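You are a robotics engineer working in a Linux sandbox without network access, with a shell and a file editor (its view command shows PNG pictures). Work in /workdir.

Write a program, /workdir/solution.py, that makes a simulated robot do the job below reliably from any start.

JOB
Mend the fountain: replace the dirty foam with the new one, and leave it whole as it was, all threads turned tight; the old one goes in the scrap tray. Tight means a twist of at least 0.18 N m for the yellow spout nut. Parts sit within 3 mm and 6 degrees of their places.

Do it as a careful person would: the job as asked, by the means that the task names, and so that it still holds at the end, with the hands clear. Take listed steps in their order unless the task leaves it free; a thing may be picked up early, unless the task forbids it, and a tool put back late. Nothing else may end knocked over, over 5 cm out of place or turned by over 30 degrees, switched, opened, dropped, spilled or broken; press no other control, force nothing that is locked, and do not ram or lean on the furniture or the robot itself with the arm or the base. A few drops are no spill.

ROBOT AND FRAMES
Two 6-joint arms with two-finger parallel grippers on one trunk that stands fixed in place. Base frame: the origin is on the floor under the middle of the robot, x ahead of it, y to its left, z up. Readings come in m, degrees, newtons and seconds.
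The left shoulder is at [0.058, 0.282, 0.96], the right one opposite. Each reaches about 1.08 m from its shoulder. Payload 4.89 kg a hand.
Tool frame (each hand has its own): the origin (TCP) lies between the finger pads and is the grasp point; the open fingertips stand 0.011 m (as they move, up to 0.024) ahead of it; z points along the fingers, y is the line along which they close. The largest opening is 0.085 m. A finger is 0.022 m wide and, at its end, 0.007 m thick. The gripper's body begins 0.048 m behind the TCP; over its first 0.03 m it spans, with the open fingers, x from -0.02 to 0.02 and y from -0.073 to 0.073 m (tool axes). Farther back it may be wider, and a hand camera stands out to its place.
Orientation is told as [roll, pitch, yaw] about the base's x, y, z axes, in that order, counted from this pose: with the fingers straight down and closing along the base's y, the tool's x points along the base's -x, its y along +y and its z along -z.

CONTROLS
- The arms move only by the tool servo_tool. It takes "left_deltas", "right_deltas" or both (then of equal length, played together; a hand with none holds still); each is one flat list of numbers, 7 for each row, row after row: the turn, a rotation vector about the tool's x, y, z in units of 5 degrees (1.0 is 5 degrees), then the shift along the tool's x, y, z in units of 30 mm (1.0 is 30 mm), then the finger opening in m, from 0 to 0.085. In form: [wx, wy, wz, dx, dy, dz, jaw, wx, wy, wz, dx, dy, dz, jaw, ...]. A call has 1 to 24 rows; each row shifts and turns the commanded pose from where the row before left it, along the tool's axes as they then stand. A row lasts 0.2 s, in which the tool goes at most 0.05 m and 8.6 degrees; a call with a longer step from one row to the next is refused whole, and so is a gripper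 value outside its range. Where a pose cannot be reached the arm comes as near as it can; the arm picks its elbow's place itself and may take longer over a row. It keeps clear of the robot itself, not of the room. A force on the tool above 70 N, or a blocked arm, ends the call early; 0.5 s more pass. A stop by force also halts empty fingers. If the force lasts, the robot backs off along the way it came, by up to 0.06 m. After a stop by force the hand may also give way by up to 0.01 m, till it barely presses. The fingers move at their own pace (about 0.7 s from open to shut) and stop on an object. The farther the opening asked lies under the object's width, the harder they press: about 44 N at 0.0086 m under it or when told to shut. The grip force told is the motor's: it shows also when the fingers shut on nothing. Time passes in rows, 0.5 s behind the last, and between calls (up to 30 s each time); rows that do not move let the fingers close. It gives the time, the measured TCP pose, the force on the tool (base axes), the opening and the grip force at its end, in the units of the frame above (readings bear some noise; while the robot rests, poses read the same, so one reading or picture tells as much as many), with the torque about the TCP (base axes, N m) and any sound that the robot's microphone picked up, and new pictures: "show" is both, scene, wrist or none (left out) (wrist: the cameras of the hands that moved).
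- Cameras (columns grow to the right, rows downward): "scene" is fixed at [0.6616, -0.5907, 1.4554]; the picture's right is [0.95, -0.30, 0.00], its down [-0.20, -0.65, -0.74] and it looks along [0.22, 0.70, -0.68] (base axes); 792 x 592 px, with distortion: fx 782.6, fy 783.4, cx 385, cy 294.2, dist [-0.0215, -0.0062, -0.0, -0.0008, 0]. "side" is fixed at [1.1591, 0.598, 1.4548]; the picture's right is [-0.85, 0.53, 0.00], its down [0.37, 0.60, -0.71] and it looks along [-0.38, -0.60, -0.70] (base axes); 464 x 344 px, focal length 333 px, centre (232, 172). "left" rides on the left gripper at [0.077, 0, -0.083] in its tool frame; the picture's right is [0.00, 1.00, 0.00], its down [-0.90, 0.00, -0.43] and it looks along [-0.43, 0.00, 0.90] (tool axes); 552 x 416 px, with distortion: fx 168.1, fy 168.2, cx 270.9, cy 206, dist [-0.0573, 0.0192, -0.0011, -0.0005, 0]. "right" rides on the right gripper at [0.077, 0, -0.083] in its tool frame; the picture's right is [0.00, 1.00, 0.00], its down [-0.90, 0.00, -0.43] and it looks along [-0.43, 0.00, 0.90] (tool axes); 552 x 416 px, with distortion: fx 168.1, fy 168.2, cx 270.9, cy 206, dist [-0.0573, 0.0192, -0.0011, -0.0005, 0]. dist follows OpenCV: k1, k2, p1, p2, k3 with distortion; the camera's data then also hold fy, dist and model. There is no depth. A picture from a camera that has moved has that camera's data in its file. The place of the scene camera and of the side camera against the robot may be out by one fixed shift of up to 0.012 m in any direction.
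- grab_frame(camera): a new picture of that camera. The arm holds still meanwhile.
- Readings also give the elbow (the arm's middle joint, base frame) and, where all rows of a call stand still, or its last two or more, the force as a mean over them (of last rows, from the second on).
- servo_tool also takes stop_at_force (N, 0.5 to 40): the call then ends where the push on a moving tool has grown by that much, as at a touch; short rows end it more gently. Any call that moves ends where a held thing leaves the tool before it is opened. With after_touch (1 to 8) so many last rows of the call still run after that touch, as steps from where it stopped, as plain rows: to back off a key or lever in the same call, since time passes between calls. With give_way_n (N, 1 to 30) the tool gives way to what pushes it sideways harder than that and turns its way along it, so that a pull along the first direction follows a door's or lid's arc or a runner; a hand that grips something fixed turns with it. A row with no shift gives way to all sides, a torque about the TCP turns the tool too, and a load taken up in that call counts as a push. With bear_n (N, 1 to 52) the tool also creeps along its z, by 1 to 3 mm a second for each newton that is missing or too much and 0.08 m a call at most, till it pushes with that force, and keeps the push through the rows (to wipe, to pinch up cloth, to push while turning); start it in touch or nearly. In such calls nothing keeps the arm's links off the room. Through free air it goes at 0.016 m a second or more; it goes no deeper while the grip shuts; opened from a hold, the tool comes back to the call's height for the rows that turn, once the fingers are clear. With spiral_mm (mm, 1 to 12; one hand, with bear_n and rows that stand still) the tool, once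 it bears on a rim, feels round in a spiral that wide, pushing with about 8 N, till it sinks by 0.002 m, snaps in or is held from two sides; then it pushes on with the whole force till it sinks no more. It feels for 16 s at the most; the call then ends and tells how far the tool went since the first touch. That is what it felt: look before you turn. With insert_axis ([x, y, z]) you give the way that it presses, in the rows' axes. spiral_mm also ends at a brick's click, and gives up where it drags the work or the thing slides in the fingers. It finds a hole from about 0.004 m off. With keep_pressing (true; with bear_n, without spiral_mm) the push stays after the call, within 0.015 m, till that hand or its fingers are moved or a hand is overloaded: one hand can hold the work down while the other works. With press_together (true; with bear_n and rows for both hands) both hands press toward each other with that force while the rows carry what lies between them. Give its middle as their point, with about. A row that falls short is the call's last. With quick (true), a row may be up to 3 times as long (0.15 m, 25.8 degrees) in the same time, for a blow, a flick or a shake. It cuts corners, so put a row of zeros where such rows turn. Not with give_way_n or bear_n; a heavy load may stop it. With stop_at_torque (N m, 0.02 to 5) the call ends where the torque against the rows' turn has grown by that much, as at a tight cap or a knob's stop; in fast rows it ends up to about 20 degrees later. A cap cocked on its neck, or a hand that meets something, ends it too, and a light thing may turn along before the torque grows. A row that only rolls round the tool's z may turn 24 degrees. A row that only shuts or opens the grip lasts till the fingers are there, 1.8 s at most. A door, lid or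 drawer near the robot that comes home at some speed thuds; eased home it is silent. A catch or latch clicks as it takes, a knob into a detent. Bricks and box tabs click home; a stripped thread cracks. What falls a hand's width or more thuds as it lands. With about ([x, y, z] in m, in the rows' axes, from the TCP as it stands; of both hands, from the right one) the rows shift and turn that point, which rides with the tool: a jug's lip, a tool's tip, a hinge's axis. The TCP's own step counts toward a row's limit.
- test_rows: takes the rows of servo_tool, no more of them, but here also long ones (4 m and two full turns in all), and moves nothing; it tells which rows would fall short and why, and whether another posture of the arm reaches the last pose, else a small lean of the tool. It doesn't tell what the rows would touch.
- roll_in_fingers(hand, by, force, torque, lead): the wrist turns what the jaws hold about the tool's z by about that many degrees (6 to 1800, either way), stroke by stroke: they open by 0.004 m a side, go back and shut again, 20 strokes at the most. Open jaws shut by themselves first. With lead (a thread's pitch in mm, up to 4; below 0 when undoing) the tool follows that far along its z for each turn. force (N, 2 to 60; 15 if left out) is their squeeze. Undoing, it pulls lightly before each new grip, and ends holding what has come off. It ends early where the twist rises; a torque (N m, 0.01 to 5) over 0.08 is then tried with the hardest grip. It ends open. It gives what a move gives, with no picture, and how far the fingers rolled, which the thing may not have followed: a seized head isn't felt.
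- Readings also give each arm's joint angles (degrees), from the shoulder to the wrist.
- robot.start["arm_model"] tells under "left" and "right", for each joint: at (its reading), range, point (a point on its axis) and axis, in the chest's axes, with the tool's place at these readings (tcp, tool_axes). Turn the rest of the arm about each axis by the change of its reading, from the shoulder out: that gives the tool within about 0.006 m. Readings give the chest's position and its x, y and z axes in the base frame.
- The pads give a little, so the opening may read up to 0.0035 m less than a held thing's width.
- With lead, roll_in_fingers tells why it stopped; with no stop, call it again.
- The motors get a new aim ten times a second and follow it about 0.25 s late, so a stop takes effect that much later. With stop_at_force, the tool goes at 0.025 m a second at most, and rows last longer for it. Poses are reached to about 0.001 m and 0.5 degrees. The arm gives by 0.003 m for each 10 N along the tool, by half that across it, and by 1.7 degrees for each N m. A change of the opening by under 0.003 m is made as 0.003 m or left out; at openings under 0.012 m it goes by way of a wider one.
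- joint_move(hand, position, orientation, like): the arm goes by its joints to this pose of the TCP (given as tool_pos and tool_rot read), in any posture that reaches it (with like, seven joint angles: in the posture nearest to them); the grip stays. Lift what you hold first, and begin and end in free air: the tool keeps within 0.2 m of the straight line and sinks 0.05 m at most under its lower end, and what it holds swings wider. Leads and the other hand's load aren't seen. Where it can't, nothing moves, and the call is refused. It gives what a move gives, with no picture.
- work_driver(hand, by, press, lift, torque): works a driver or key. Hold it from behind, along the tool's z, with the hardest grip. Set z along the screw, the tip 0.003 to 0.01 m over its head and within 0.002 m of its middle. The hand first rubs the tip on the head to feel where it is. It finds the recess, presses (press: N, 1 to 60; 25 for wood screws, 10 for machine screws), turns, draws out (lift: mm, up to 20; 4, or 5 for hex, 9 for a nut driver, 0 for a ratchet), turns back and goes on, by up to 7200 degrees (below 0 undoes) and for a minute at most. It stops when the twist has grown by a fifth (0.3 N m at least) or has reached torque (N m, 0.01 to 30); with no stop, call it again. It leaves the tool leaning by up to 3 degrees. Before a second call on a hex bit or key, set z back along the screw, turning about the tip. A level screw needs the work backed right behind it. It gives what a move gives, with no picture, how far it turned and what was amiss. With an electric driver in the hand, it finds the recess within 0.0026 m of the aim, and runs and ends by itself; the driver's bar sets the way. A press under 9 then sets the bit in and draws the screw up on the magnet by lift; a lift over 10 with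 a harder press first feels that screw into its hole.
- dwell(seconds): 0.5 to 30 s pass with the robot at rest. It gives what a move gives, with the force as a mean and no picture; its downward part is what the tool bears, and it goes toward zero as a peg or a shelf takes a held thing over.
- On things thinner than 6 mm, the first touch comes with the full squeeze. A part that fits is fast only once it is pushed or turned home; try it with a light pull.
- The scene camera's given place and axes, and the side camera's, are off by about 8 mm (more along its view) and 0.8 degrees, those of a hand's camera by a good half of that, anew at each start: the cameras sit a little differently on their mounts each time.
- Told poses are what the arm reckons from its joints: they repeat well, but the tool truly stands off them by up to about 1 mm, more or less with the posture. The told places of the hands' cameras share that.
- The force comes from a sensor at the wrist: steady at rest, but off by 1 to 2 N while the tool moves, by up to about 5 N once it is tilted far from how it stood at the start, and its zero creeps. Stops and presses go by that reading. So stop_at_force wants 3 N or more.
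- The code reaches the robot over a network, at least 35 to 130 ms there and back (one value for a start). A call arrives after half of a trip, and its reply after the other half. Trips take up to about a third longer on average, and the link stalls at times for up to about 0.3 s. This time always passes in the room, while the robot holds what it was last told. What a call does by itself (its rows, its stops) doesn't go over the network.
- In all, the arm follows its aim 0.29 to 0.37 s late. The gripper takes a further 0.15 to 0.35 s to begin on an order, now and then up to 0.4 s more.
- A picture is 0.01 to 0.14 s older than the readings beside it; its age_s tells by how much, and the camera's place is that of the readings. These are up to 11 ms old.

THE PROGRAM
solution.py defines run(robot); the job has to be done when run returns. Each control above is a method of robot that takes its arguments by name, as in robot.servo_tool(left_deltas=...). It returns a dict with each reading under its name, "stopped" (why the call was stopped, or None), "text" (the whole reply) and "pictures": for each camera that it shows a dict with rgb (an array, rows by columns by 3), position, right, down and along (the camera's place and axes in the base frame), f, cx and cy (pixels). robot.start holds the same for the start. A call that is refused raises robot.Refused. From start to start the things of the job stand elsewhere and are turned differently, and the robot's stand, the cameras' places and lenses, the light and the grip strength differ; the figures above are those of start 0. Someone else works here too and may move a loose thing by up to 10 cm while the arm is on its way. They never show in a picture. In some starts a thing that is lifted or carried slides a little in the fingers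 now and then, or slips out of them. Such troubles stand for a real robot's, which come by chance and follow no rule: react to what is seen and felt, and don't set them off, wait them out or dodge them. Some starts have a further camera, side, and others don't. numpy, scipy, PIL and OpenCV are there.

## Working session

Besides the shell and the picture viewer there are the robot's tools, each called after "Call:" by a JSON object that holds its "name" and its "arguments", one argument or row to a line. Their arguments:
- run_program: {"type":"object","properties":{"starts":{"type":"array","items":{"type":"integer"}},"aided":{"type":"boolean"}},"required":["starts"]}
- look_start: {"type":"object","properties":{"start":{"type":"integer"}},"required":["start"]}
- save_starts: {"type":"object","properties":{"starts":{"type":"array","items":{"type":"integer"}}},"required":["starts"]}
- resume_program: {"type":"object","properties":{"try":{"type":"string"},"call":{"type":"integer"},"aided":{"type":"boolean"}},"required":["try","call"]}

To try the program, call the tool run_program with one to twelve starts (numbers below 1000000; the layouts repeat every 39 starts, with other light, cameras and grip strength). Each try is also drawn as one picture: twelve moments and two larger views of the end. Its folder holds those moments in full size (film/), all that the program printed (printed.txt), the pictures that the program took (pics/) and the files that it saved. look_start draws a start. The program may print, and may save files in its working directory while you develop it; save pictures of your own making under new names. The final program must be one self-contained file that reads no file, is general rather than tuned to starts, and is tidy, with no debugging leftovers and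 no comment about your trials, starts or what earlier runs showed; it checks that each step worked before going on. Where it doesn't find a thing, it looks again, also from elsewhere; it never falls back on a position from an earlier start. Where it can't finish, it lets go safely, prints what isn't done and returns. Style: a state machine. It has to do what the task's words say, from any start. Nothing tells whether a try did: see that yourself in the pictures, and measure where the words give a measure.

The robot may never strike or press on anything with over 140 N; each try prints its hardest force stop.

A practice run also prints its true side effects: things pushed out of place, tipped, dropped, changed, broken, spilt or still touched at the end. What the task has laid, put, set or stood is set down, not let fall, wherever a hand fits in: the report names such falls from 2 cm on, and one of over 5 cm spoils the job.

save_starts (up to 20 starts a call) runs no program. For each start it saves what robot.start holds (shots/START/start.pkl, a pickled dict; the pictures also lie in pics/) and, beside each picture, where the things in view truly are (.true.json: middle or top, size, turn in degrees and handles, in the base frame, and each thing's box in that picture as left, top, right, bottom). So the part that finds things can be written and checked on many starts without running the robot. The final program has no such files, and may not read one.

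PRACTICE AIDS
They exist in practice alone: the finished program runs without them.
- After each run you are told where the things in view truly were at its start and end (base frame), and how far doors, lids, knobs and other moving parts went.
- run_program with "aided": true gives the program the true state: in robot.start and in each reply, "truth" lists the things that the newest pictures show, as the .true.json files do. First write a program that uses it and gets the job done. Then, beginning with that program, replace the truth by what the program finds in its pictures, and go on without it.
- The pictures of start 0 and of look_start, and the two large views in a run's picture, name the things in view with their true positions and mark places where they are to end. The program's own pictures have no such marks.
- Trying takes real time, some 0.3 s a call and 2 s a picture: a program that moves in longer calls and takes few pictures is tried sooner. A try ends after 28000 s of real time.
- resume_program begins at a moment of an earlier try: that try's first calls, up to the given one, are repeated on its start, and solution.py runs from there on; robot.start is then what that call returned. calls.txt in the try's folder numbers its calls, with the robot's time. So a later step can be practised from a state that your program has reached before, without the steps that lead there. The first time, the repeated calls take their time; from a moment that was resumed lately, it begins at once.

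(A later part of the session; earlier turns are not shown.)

View /workdir/tmp/m0.png

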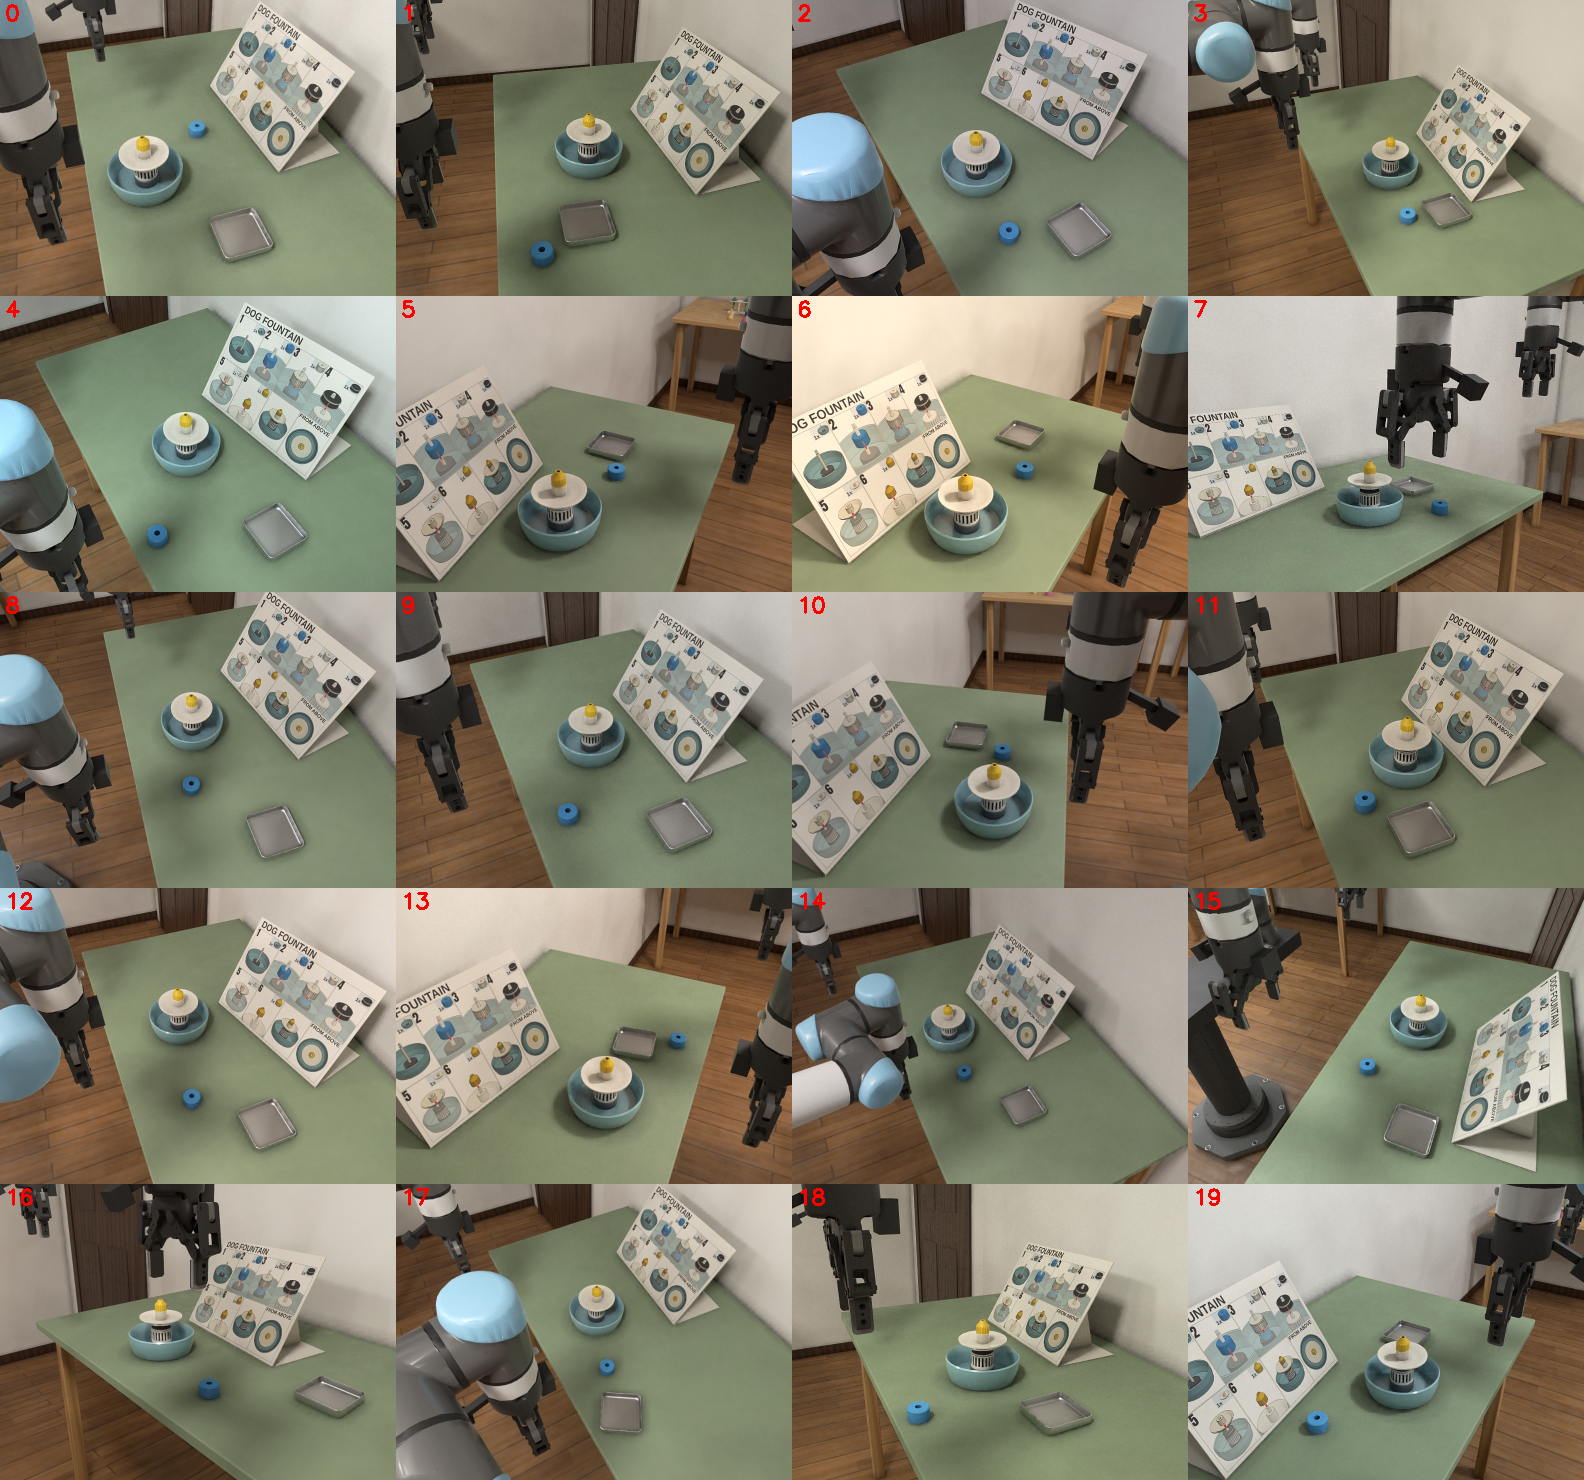

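View /workdir/tmp/m1.png

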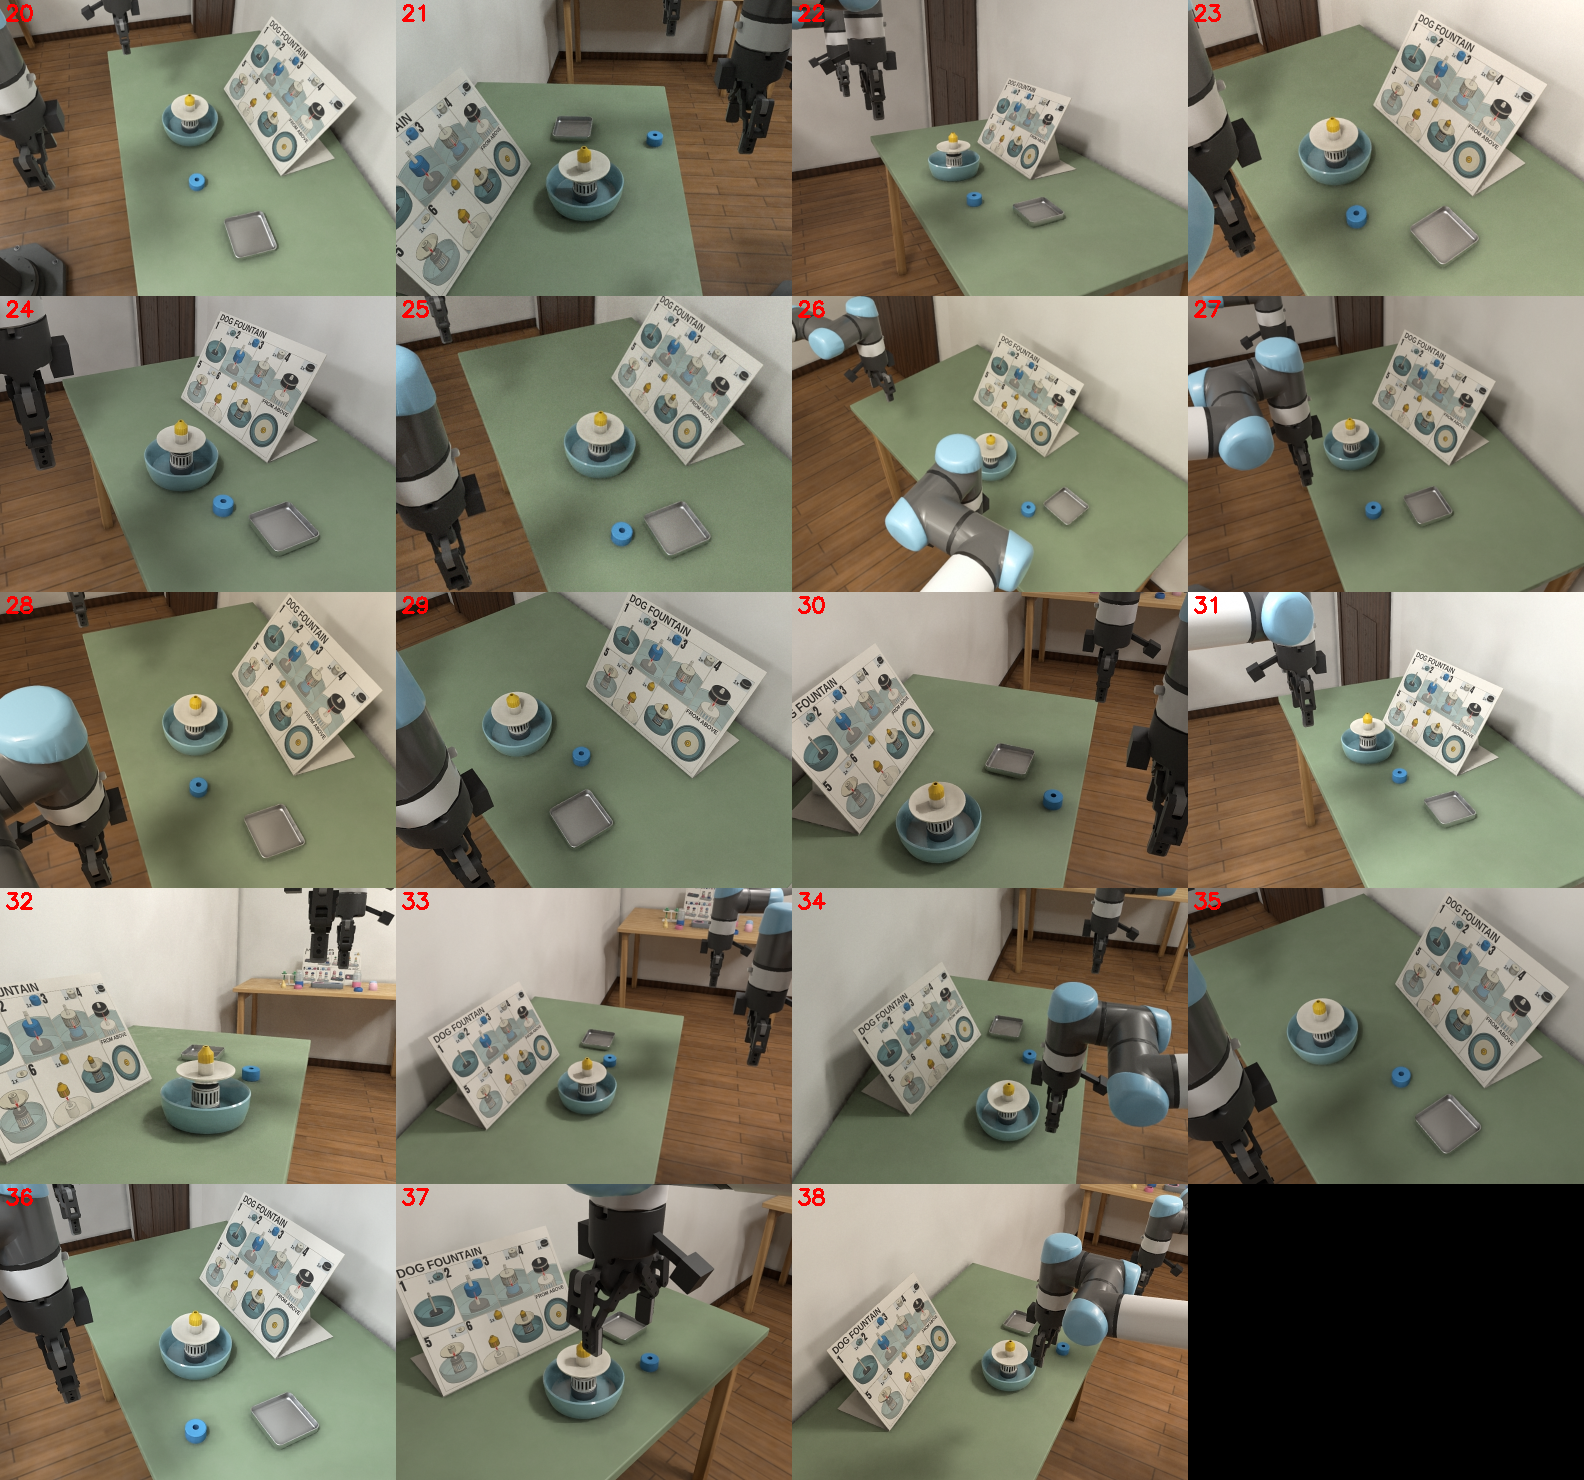

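View /workdir/tmp/a.png

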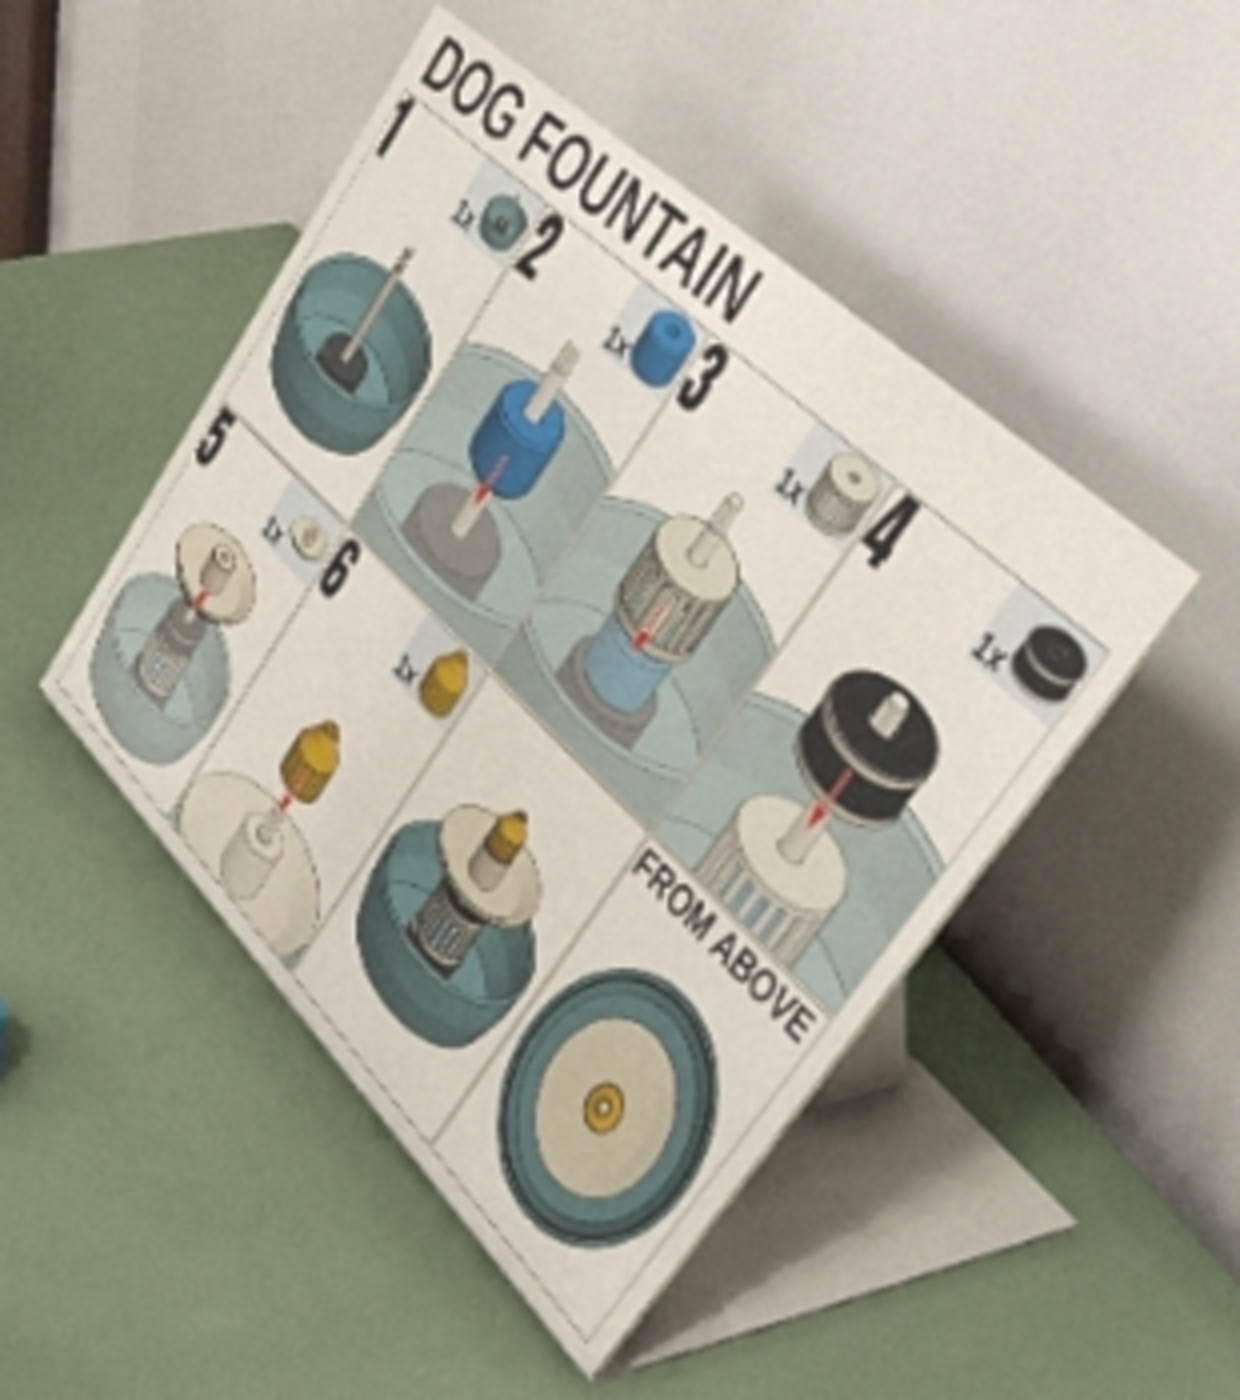

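View /workdir/tmp/b.png

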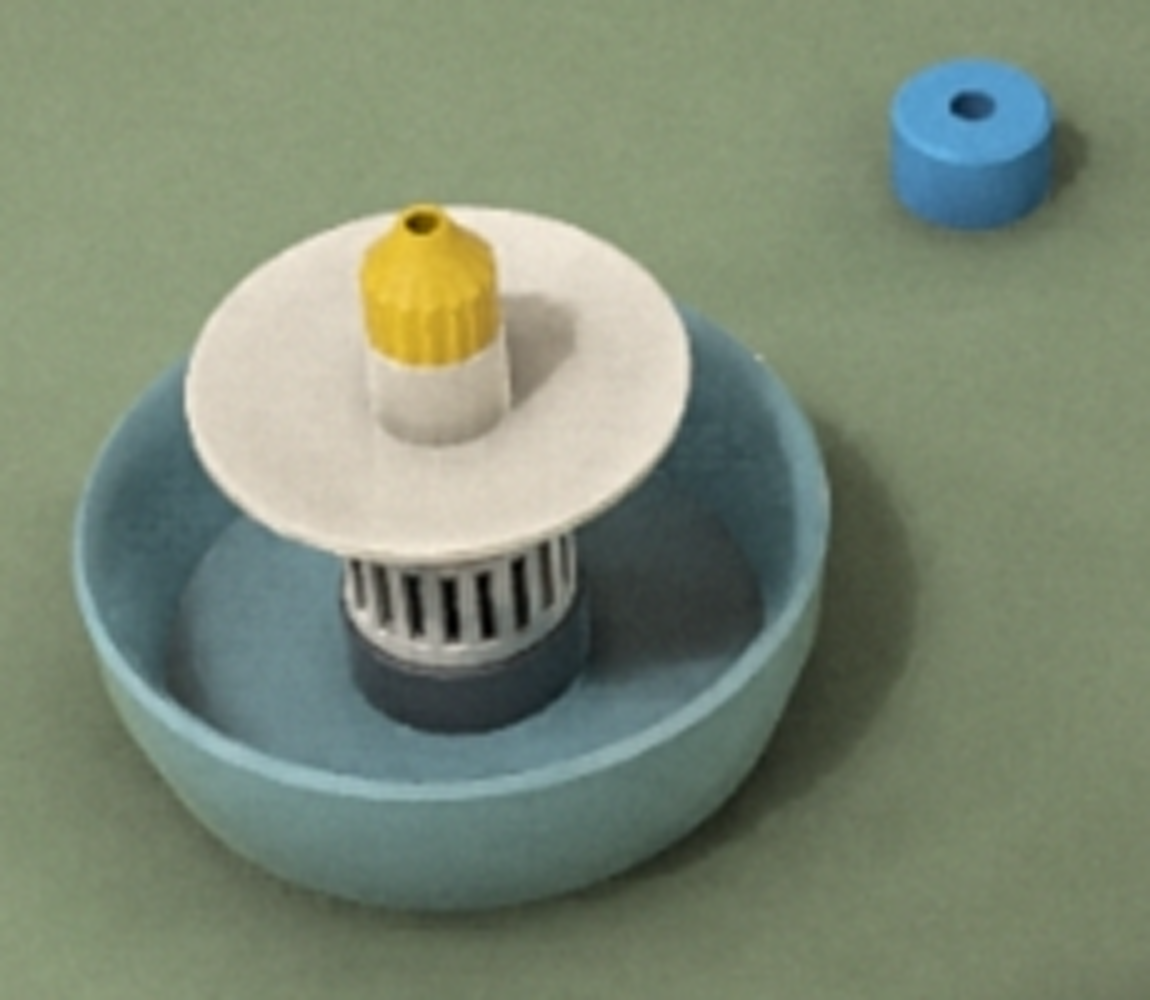

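```bash
cd /workdir; python3 -c "
import pickle,json,cv2,numpy as np
S=set()
for i in range(39):
    s=pickle.load(open(f'shots/{i}/start.pkl','rb'))
    th={}
    for c in s['pictures']:
        for t in json.load(open(f'shots/{i}/pics/000_{c}.true.json'))['things']: th[t['name']]=t
    for n,t in th.items(): S.add((n,tuple(t['size']),tuple(t.get('foot_top_z',[]))))
    g=lambda n: (th[n].get('centre',th[n].get('top'))[:2],th[n]['yaw'])
    print(i,g('dog fountain bowl'),g('new foam'),g('scrap tray'), s['pictures']['scene']['f'])
for x in sorted(S): print(x)
"
```

```text
0 ([0.757, 0.059], -96.0) ([0.934, 0.197], 178.0) ([0.915, -0.16], -90.0) 782.6
1 ([0.867, 0.287], -136.0) ([0.707, -0.005], -157.0) ([0.813, 0.061], -1.0) 732.7
2 ([0.853, 0.164], -89.0) ([0.822, -0.038], 33.0) ([0.965, -0.11], -90.0) 786.2
3 ([0.842, -0.029], -118.0) ([0.8, -0.242], -8.0) ([0.915, -0.26], -90.0) 786.2
4 ([0.909, 0.203], -64.0) ([0.725, 0.013], -140.0) ([0.965, -0.11], -90.0) 786.2
5 ([0.887, 0.234], -88.0) ([0.85, 0.011], 49.0) ([0.915, -0.11], -90.0) 786.2
6 ([0.839, 0.239], -78.0) ([0.821, -0.001], 126.0) ([0.915, -0.16], -90.0) 786.2
7 ([0.901, 0.127], -77.0) ([0.786, -0.028], -132.0) ([0.965, -0.11], -90.0) 683.6
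8 ([0.815, 0.207], -117.0) ([0.758, 0.016], 111.0) ([0.915, -0.16], -90.0) 664.3
9 ([0.895, 0.11], -131.0) ([0.751, -0.088], -64.0) ([0.965, -0.21], -90.0) 742.3
10 ([0.786, 0.175], -94.0) ([0.799, -0.043], 41.0) ([0.915, -0.11], -90.0) 743.5
11 ([0.921, 0.222], -82.0) ([0.78, 0.138], -6.0) ([0.858, 0.028], -92.0) 773.7
12 ([0.837, 0.245], -75.0) ([0.772, -0.028], -133.0) ([0.915, -0.16], -90.0) 698.4
13 ([0.812, 0.238], -34.0) ([0.701, -0.047], 127.0) ([0.811, 0.008], 8.0) 766.5
14 ([0.876, 0.216], -109.0) ([0.852, 0.03], 35.0) ([0.965, -0.16], -90.0) 786.2
15 ([0.825, 0.185], -80.0) ([0.74, -0.021], -143.0) ([0.915, -0.16], -90.0) 620.8
16 ([0.802, 0.289], -57.0) ([0.737, 0.023], -54.0) ([0.915, -0.16], -90.0) 751.3
17 ([0.878, 0.185], -42.0) ([0.803, -0.01], -118.0) ([0.763, -0.151], -124.0) 636.7
18 ([0.861, 0.168], -70.0) ([0.662, 0.052], 11.0) ([0.915, -0.06], -90.0) 786.2
19 ([0.866, 0.104], -99.0) ([0.955, 0.315], -44.0) ([0.965, -0.11], -90.0) 786.2
20 ([0.855, 0.148], -79.0) ([0.823, -0.074], -72.0) ([0.915, -0.26], -90.0) 634.8
21 ([0.855, 0.071], -151.0) ([0.676, -0.164], -41.0) ([0.915, -0.21], -90.0) 750.9
22 ([0.861, 0.27], -88.0) ([0.832, 0.03], 179.0) ([0.965, -0.11], -90.0) 786.2
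23 ([0.843, 0.166], -116.0) ([0.787, -0.014], -132.0) ([0.915, -0.16], -90.0) 756.2
24 ([0.852, 0.161], -145.0) ([0.881, -0.004], 88.0) ([0.965, -0.11], -90.0) 773.8
25 ([0.909, 0.166], -139.0) ([0.849, -0.076], -79.0) ([0.965, -0.11], -90.0) 783.2
26 ([0.904, 0.195], -139.0) ([0.863, -0.039], 55.0) ([0.965, -0.11], -90.0) 786.2
27 ([0.79, 0.04], -127.0) ([0.765, -0.218], -100.0) ([0.915, -0.26], -90.0) 786.2
28 ([0.896, 0.285], -57.0) ([0.841, 0.106], 59.0) ([0.965, -0.06], -90.0) 718.0
29 ([0.863, 0.168], -73.0) ([0.94, -0.005], -16.0) ([0.834, -0.139], 84.0) 741.0
30 ([0.892, 0.181], -124.0) ([0.676, 0.015], 113.0) ([0.811, -0.103], 88.0) 786.2
31 ([0.819, 0.211], -107.0) ([0.851, 0.025], -65.0) ([0.915, -0.16], -90.0) 786.2
32 ([0.792, 0.166], -150.0) ([0.745, -0.074], 100.0) ([0.915, -0.21], -90.0) 769.9
33 ([0.914, 0.221], -147.0) ([0.889, 0.024], -170.0) ([0.965, -0.11], -90.0) 786.2
34 ([0.827, 0.141], -102.0) ([0.807, -0.122], 3.0) ([0.915, -0.26], -90.0) 786.2
35 ([0.816, 0.212], -27.0) ([0.905, -0.003], 90.0) ([0.915, -0.16], -90.0) 771.3
36 ([0.835, 0.006], -111.0) ([0.731, -0.204], -87.0) ([0.915, -0.26], -90.0) 786.2
37 ([0.855, 0.152], -151.0) ([0.809, -0.033], -121.0) ([0.965, -0.11], -90.0) 786.2
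38 ([0.845, 0.148], -67.0) ([0.723, -0.045], 3.0) ([0.915, -0.11], -90.0) 786.2
('black carbon cartridge', (0.052, 0.049, 0.022), (0.805, 0.827))
('cream drinking dish', (0.116, 0.116, 0.03), (0.827, 0.857))
('dirty foam', (0.045, 0.043, 0.028), (0.77, 0.798))
('dog fountain bowl', (0.18, 0.18, 0.132), (0.74, 0.872))
('new foam', (0.045, 0.043, 0.028), (0.74, 0.768))
('scrap tray', (0.104, 0.104), ())
('scrap tray', (0.11, 0.11, 0.02), (0.74, 0.76))
('white strainer cage', (0.056, 0.053, 0.035), (0.77, 0.805))
('yellow spout nut', (0.031, 0.029, 0.03), (0.857, 0.887))
```

```bash
cd /workdir; python3 -c "
import pickle,json,cv2,numpy as np
s=pickle.load(open(f'shots/32/start.pkl','rb'))
im=s['pictures']['scene']['rgb'][:,:,::-1]
a=cv2.resize(im[300:500,310:540],None,fx=4,fy=4,interpolation=cv2.INTER_CUBIC)
s=pickle.load(open(f'shots/37/start.pkl','rb'))
im=s['pictures']['scene']['rgb'][:,:,::-1]
b=cv2.resize(im[80:430,0:350],(800,800),interpolation=cv2.INTER_CUBIC)
cv2.imwrite('tmp/a.png',np.hstack([a,b]))
"
```

```text
(no output)
```

View /workdir/tmp/a.png

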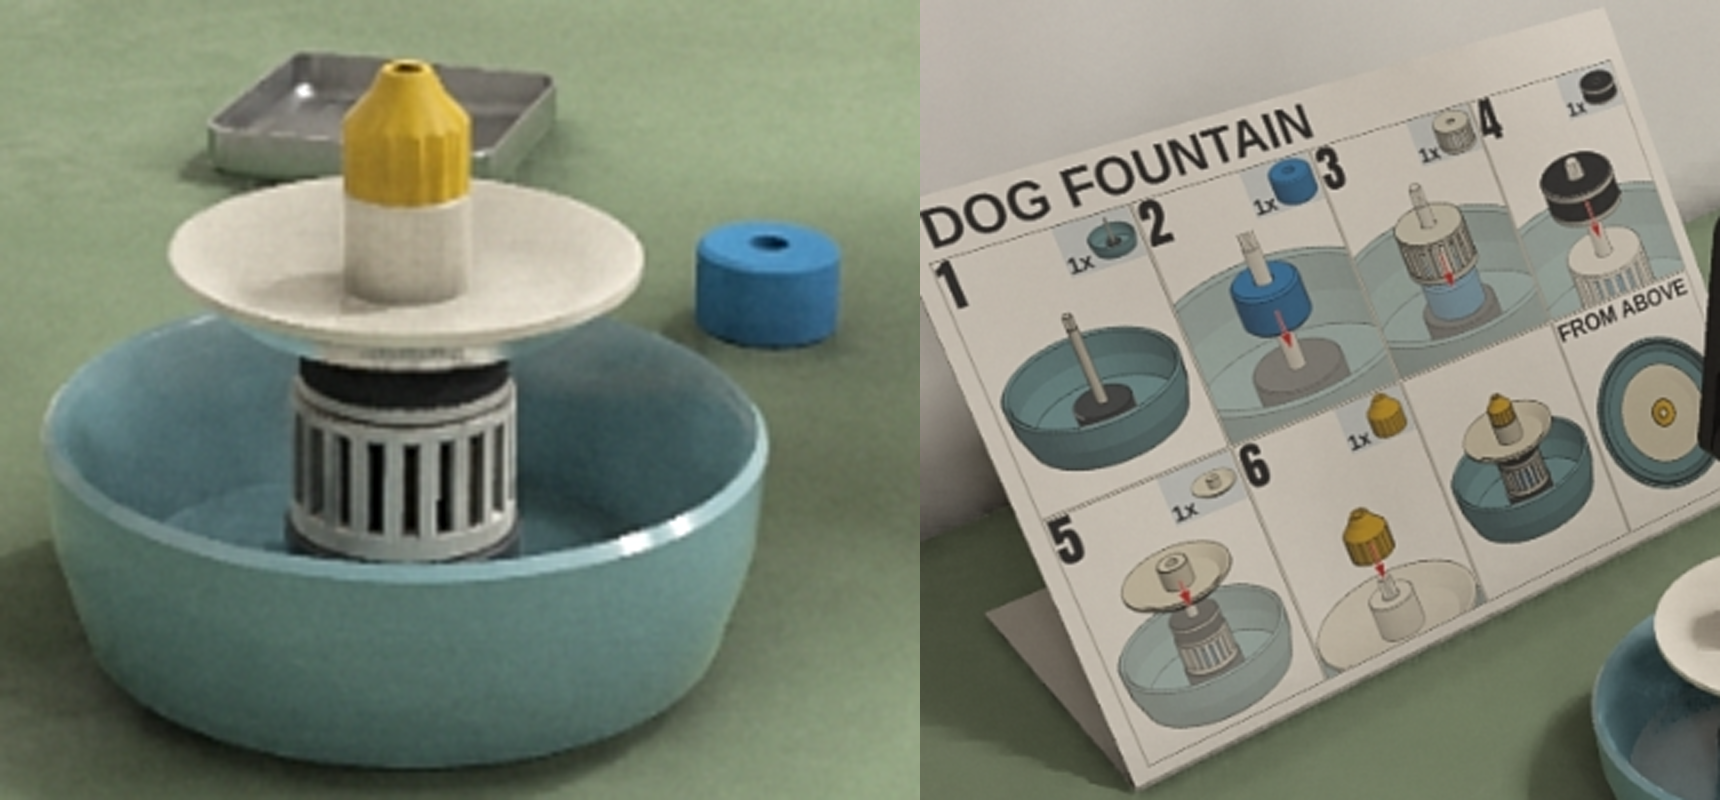

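```bash
cd /workdir; cat > tmp/cam.py <<'E'
import numpy as np, cv2, pickle, json
def proj(c,P):
    P=np.asarray(P,float)-c['position']
    x=P@c['right'];y=P@c['down'];z=P@c['along']
    x=x/z;y=y/z
    k1,k2,p1,p2,k3=c.get('dist',np.zeros(5))
    r=x*x+y*y;g=1+r*(k1+r*(k2+r*k3))
    xd=x*g+2*p1*x*y+p2*(r+2*x*x);yd=y*g+p1*(r+2*y*y)+2*p2*x*y
    return np.stack([c['cx']+c['f']*xd,c['cy']+c.get('fy',c['f'])*yd],-1),z
def load(i):
    s=pickle.load(open(f'/workdir/shots/{i}/start.pkl','rb'))
    th={}
    for c in s['pictures']:
        for t in json.load(open(f'/workdir/shots/{i}/pics/000_{c}.true.json'))['things']: th[t['name']]=t
    return s,th
E
python3 -c "
import sys; sys.path.insert(0,'tmp')
from cam import *
xs=np.arange(1.5,0.4,-0.004); ys=np.arange(1.0,-0.8,-0.004)
X,Y=np.meshgrid(xs,ys,indexing='ij'); P=np.stack([X,Y,0*X+0.74],-1)
rows=[]
for i in [0,1,3,13,21,28]:
    s,th=load(i); r=[]
    for c in ['scene','left','right']:
        p=s['pictures'][c]; uv,z=proj(p,P); uv[z<0.05]=-1
        im=cv2.remap(p['rgb'],uv[...,0].astype('f4'),uv[...,1].astype('f4'),cv2.INTER_LINEAR)[:,:,::-1].copy()
        for x in np.arange(0.5,1.5,0.1): im[int(round((1.5-x)/0.004)),::4]=(0,0,255) if abs(x-1)<.01 else 255
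        for y in np.arange(-0.7,1,0.1): im[::4,int(round((1-y)/0.004))]=(0,0,255) if abs(y)<.01 else 255
        r.append(im)
    rows.append(np.hstack(r))
cv2.imwrite('tmp/a.png',np.vstack(rows))
o=[]
for i,(x,y) in [(7,(360,20)),(10,(480,100)),(31,(80,40)),(37,(310,30))]:
    s,th=load(i); im=s['pictures']['scene']['rgb'][:,:,::-1]
    im=(255*(im/255.)**0.55).astype('u1')
    o.append(cv2.resize(im[y:y+340,x:x+300],None,fx=1.5,fy=1.5,interpolation=cv2.INTER_CUBIC))
cv2.imwrite('tmp/b.png',np.hstack(o))
"
```

```text
(no output)
```

View /workdir/tmp/a.png

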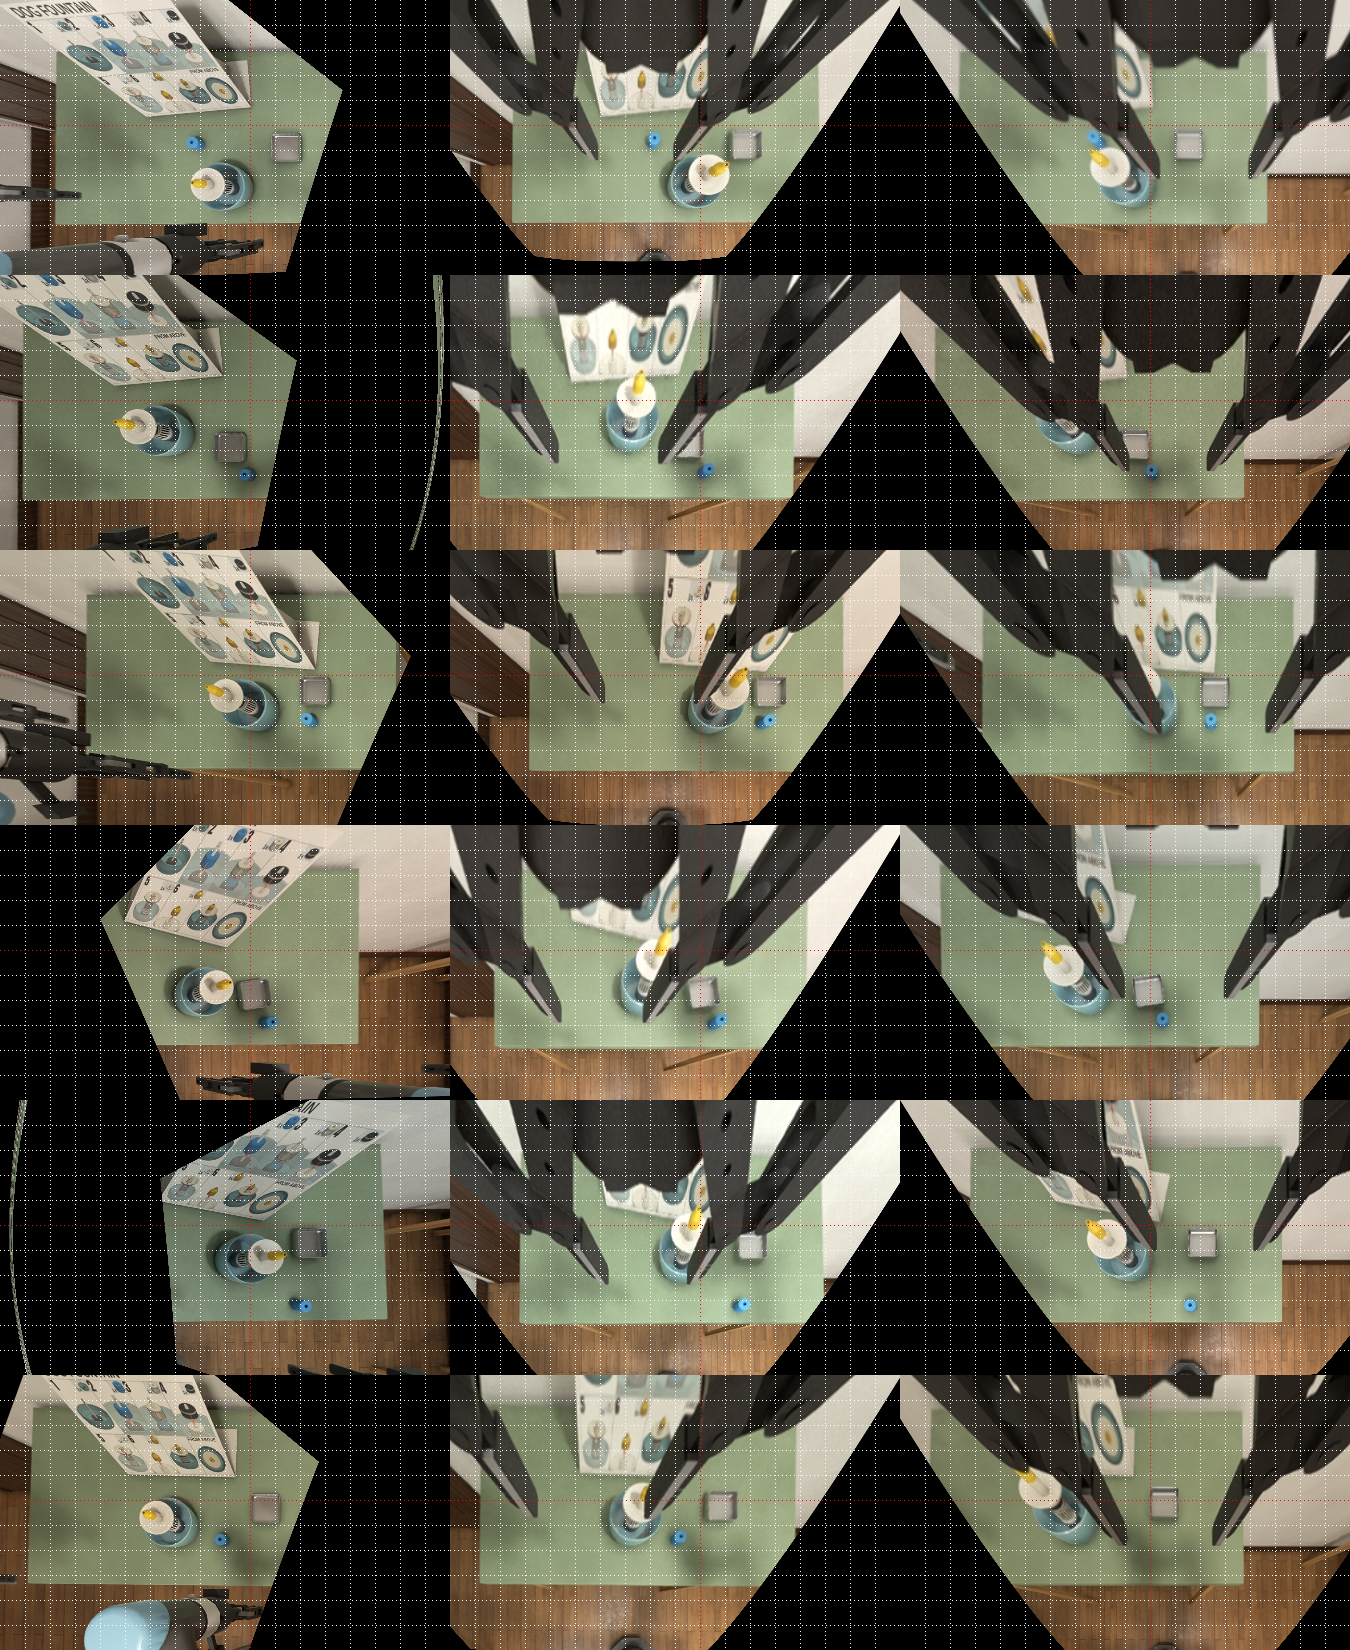

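View /workdir/tmp/b.png

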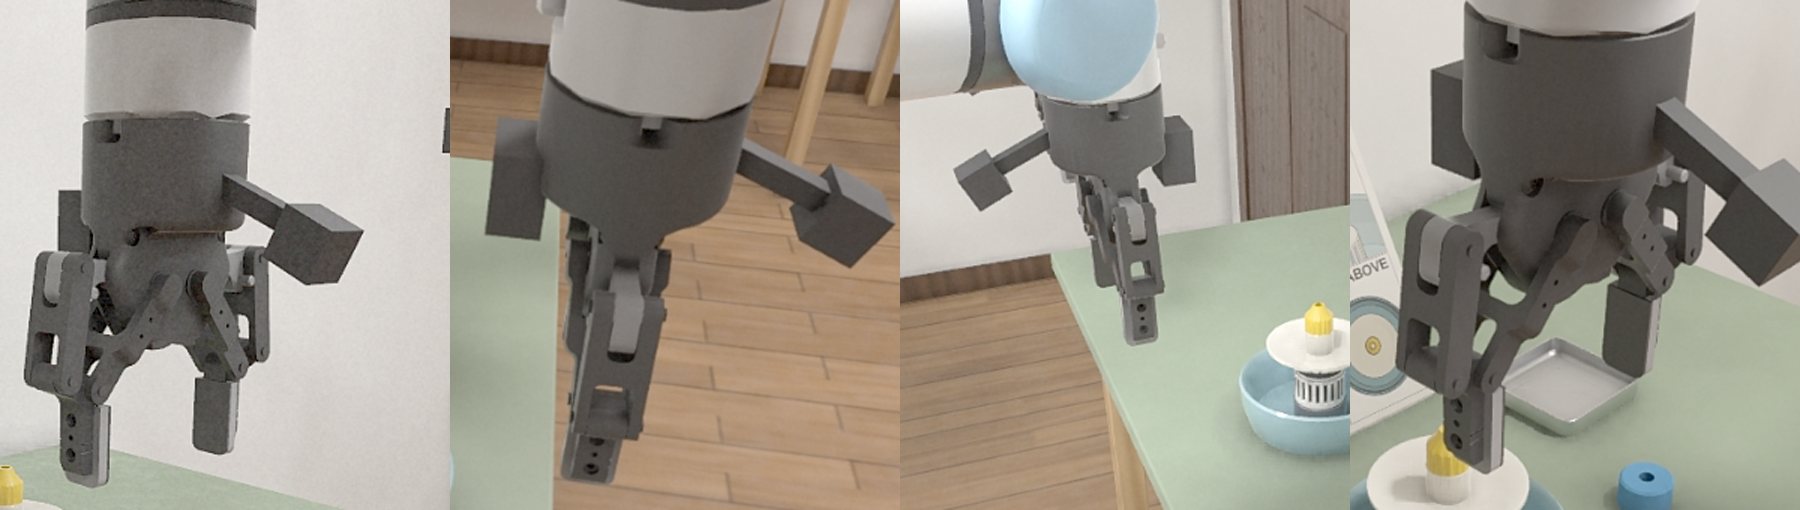

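```bash
mkdir -p /workdir/dev; cd /workdir; cat > dev/lib0.py <<'E'
import math, pickle
import numpy as np
import cv2
from scipy.spatial.transform import Rotation as Rot

R0 = np.diag([-1.0, 1.0, -1.0])
def rz(d): return Rot.from_euler('z', d, degrees=True).as_matrix()
def ry(d): return Rot.from_euler('y', d, degrees=True).as_matrix()
def orient(yaw, lean=0.0):
    "lean>0: camera goes to the upper side"
    return rz(yaw) @ ry(lean) @ R0
LOG=[]
class Arm:
    def __init__(s, robot, side):
        s.robot, s.side = robot, side
        s.take(robot.start); s.jaw = 0.085 if s.width>0.08 else 0.0
    def take(s, r):
        s.r = r; n = s.side
        s.p = np.array(r[n+'_tool_pos'], float)
        s.R = Rot.from_euler('xyz', r[n+'_tool_rot'], degrees=True).as_matrix() @ R0
        s.width = r[n+'_width']; s.f = np.array(r[n+'_wrist_force']); s.t = np.array(r[n+'_ft_torque'])
        return r
    def say(s, tag):
        r=s.r; n=s.side
        print(tag, 't', r['time_s'], 'p', r[n+'_tool_pos'], r[n+'_tool_rot'], 'F', r[n+'_wrist_force'], 'T', r[n+'_ft_torque'], 'w', r[n+'_width'], r[n+'_finger_force'], r['stopped'] or '')
    def rows(s, p, R, step, turn):
        rv = Rot.from_matrix(s.R.T @ R).as_rotvec()
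        n = max(1, math.ceil(np.linalg.norm(p - s.p)/step), math.ceil(np.degrees(np.linalg.norm(rv))/turn))
        out = []; Rc = s.R
        for i in range(n):
            out.append(list(np.degrees(rv)/n/5) + list(Rc.T @ (p - s.p)/n/0.03) + [s.jaw])
            Rc = Rc @ Rot.from_rotvec(rv/n).as_matrix()
        return out
    def send(s, rows, **kw):
        return s.take(s.robot.servo_tool(**{s.side+'_deltas': [float(v) for r in rows for v in r]}, **kw))
    def move(s, p, R=None, step=0.04, turn=8, **kw):
        R = s.R if R is None else R
        rows = s.rows(np.array(p, float), R, step, turn)
        for i in range(0, len(rows), 24):
            r = s.send(rows[i:i+24], **kw)
            if r['stopped']: break
        return r
    def grip(s, jaw, n=1):
        s.jaw = jaw
        return s.send([[0]*6+[jaw]]*n)
    def look(s, tag, cam=None):
        r = s.robot.grab_frame(camera=cam or s.side)
        LOG.append(dict(tag=tag, cam=cam or s.side, pic=r['pictures'][cam or s.side], p=s.p, R=s.R, width=s.width, truth=r.get('truth')))
        return r
def truth(r):
    t = r['truth']
    if isinstance(t, dict): t = t.get('things', t)
    return {x['name']: x for x in t}
def dump():
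    pickle.dump(LOG, open('log.pkl','wb'))
E
cat > dev/e1.py <<'E'
def run(robot):
    print(robot.start['truth'])
    T = truth(robot.start)
    L, Rr = Arm(robot,'left'), Arm(robot,'right')
    Rr.move([0.45,-0.45,1.05]); Rr.say('park')
    c = np.array(T['yellow spout nut']['centre'])
    L.move([c[0],c[1],1.0], orient(0)); L.say('above')
    print(L.r['text'])
    r=L.look('a'); print(r['text'], r.keys())
    for yaw in (-60,60,0):
        L.move([c[0],c[1],0.93], orient(yaw)); L.say('yaw'); L.look('yaw%d'%yaw)
    L.grip(0.05)
    L.move([c[0],c[1],0.883], step=0.01, stop_at_force=8); L.say('down'); L.look('pre')
    L.grip(0.025); L.say('grip'); L.look('grip')
    L.grip(0.04); L.say('open')
    for k in range(6):
        r=L.take(robot.roll_in_fingers(hand='left', by=-180, force=30, lead=-2)); L.say('roll'); print(r['text'])
        r=L.look('r'); print([ (t['name'],t.get('centre'),t.get('yaw'),t.get('tilt')) for t in r['truth']])
        if L.width<0.032: break
    L.look('s','scene')
    dump()
E
cat dev/lib0.py dev/e1.py > solution.py
```

```text
(no output)
```

Call:
{"name": "run_program", "arguments": {
  "starts": [0],
  "aided": true
}}

```text
start 0: the program ran to its end; ended at 170 s after 28 calls; force stops 0; side effects: none; picture: runs/003_start0/film.png
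truly, at the start (base frame, m): dog fountain bowl middle [0.757, 0.059, 0.806], turned -96.0 degrees; new foam middle [0.934, 0.197, 0.754], turned 178.0 degrees; white strainer cage middle [0.757, 0.059, 0.787], turned -96.0 degrees; cream drinking dish middle [0.757, 0.059, 0.842], turned -96.0 degrees; yellow spout nut middle [0.757, 0.059, 0.872], turned -96.0 degrees; dirty foam middle [0.757, 0.059, 0.784], turned -96.0 degrees; scrap tray top [0.915, -0.16, 0.744], turned -90.0 degrees
truly, at the end (base frame, m): dog fountain bowl middle [0.757, 0.059, 0.806], turned -96.0 degrees; new foam middle [0.934, 0.197, 0.754], turned 178.0 degrees; white strainer cage middle [0.757, 0.059, 0.787], turned -96.0 degrees; black carbon cartridge middle [0.757, 0.059, 0.816], turned -96.0 degrees; cream drinking dish middle [0.757, 0.059, 0.842], turned -96.0 degrees; yellow spout nut middle [0.757, 0.059, 0.876], turned -98.0 degrees; dirty foam middle [0.757, 0.059, 0.784], turned -96.0 degrees; scrap tray top [0.915, -0.16, 0.744], turned -90.0 degrees; scrap tray middle [0.915, -0.16, 0.75], turned -90.0 degrees; leaflet middle [1.161, 0.204, 0.873], turned -85.0 degrees
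.6]
left_mean force: [0.36, 0.2, -0.24]
left_ft_torque: [-0.04, 0.04, 0.0]
left_width: 0.0456
left_finger_force: 0.1
left_joint angles: [17.6, 45.1, 0.0, 64.4, 110.2, 90.2, 17.4]
left_elbow: [0.3451, 0.322, 1.2601]
right_tool_pos: [0.4495, -0.45, 1.0499]
right_tool_rot: [0.0, 0.0, 0.0]
right_wrist_force: [-0.5, 0.7, -0.2]
right_mean force: [-0.55, 0.62, -0.05]
right_ft_torque: [-0.1, -0.07, 0.01]
right_width: 0.085
right_finger_force: 0.0
right_joint angles: [-24.5, -16.1, 0.0, 117.3, 101.3, 90.0, -24.4]
right_elbow: [-0.0442, -0.365, 1.3681]
chest position: [0.0001, 0.0, 0.96]
chest axes: [[1.0, 0.0, 0.0], [0.0, 1.0, 0.0], [0.0, 0.0, 1.0]]
fingers rolled: -180.0
strokes: 3
[('dog fountain bowl', [0.757, 0.059, 0.806], -96.0, 0), ('new foam', [0.934, 0.197, 0.754], 178.0, 0), ('white strainer cage', [0.757, 0.059, 0.787], -96.0, 0), ('cream drinking dish', [0.757, 0.059, 0.842], -96.0, 0), ('yellow spout nut', [0.757, 0.059, 0.875], 83.0, 0), ('dirty foam', [0.757, 0.059, 0.784], -96.0, 0), ('scrap tray', None, -90.0, None), ('scrap tray', [0.915, -0.16, 0.75], -90.0, 0), ('leaflet', [1.161, 0.204, 0.873], -85.0, 0)]
roll t 170.0 p [0.7567, 0.0585, 0.8896] [0.8, -1.3, -0.3] F [0.3, -0.3, 0.1] T [0.04, 0.05, 0.0] w 0.0456 0.1 
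time_s: 170.0
left_tool_pos: [0.7567, 0.0585, 0.8896]
left_tool_rot: [0.8, -1.3, -0.3]
left_wrist_force: [0.3, -0.3, 0.1]
left_mean force: [0.49, -0.3, 0.09]
left_ft_torque: [0.04, 0.05, 0.0]
left_width: 0.0456
left_finger_force: 0.1
left_joint angles: [17.9, 45.0, 0.0, 64.4, 110.4, 91.1, 17.6]
left_elbow: [0.344, 0.3211, 1.2601]
right_tool_pos: [0.4495, -0.45, 1.0499]
right_tool_rot: [0.0, 0.0, 0.0]
right_wrist_force: [-0.6, 0.4, -0.2]
right_mean force: [-0.59, 0.51, -0.05]
right_ft_torque: [-0.06, -0.08, 0.02]
right_width: 0.085
right_finger_force: 0.0
right_joint angles: [-24.5, -16.1, 0.0, 117.3, 101.3, 90.0, -24.4]
right_elbow: [-0.0442, -0.365, 1.3681]
chest position: [0.0001, 0.0, 0.96]
chest axes: [[1.0, 0.0, 0.0], [0.0, 1.0, 0.0], [0.0, 0.0, 1.0]]
fingers rolled: -180.0
strokes: 3
[('dog fountain bowl', [0.757, 0.059, 0.806], -96.0, 0), ('new foam', [0.934, 0.197, 0.754], 178.0, 0), ('white strainer cage', [0.757, 0.059, 0.787], -96.0, 0), ('cream drinking dish', [0.757, 0.059, 0.842], -96.0, 0), ('yellow spout nut', [0.757, 0.059, 0.876], -98.0, 0), ('dirty foam', [0.757, 0.059, 0.784], -96.0, 0), ('scrap tray', None, -90.0, None), ('scrap tray', [0.915, -0.16, 0.75], -90.0, 0), ('leaflet', [1.161, 0.204, 0.873], -85.0, 0)]
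```

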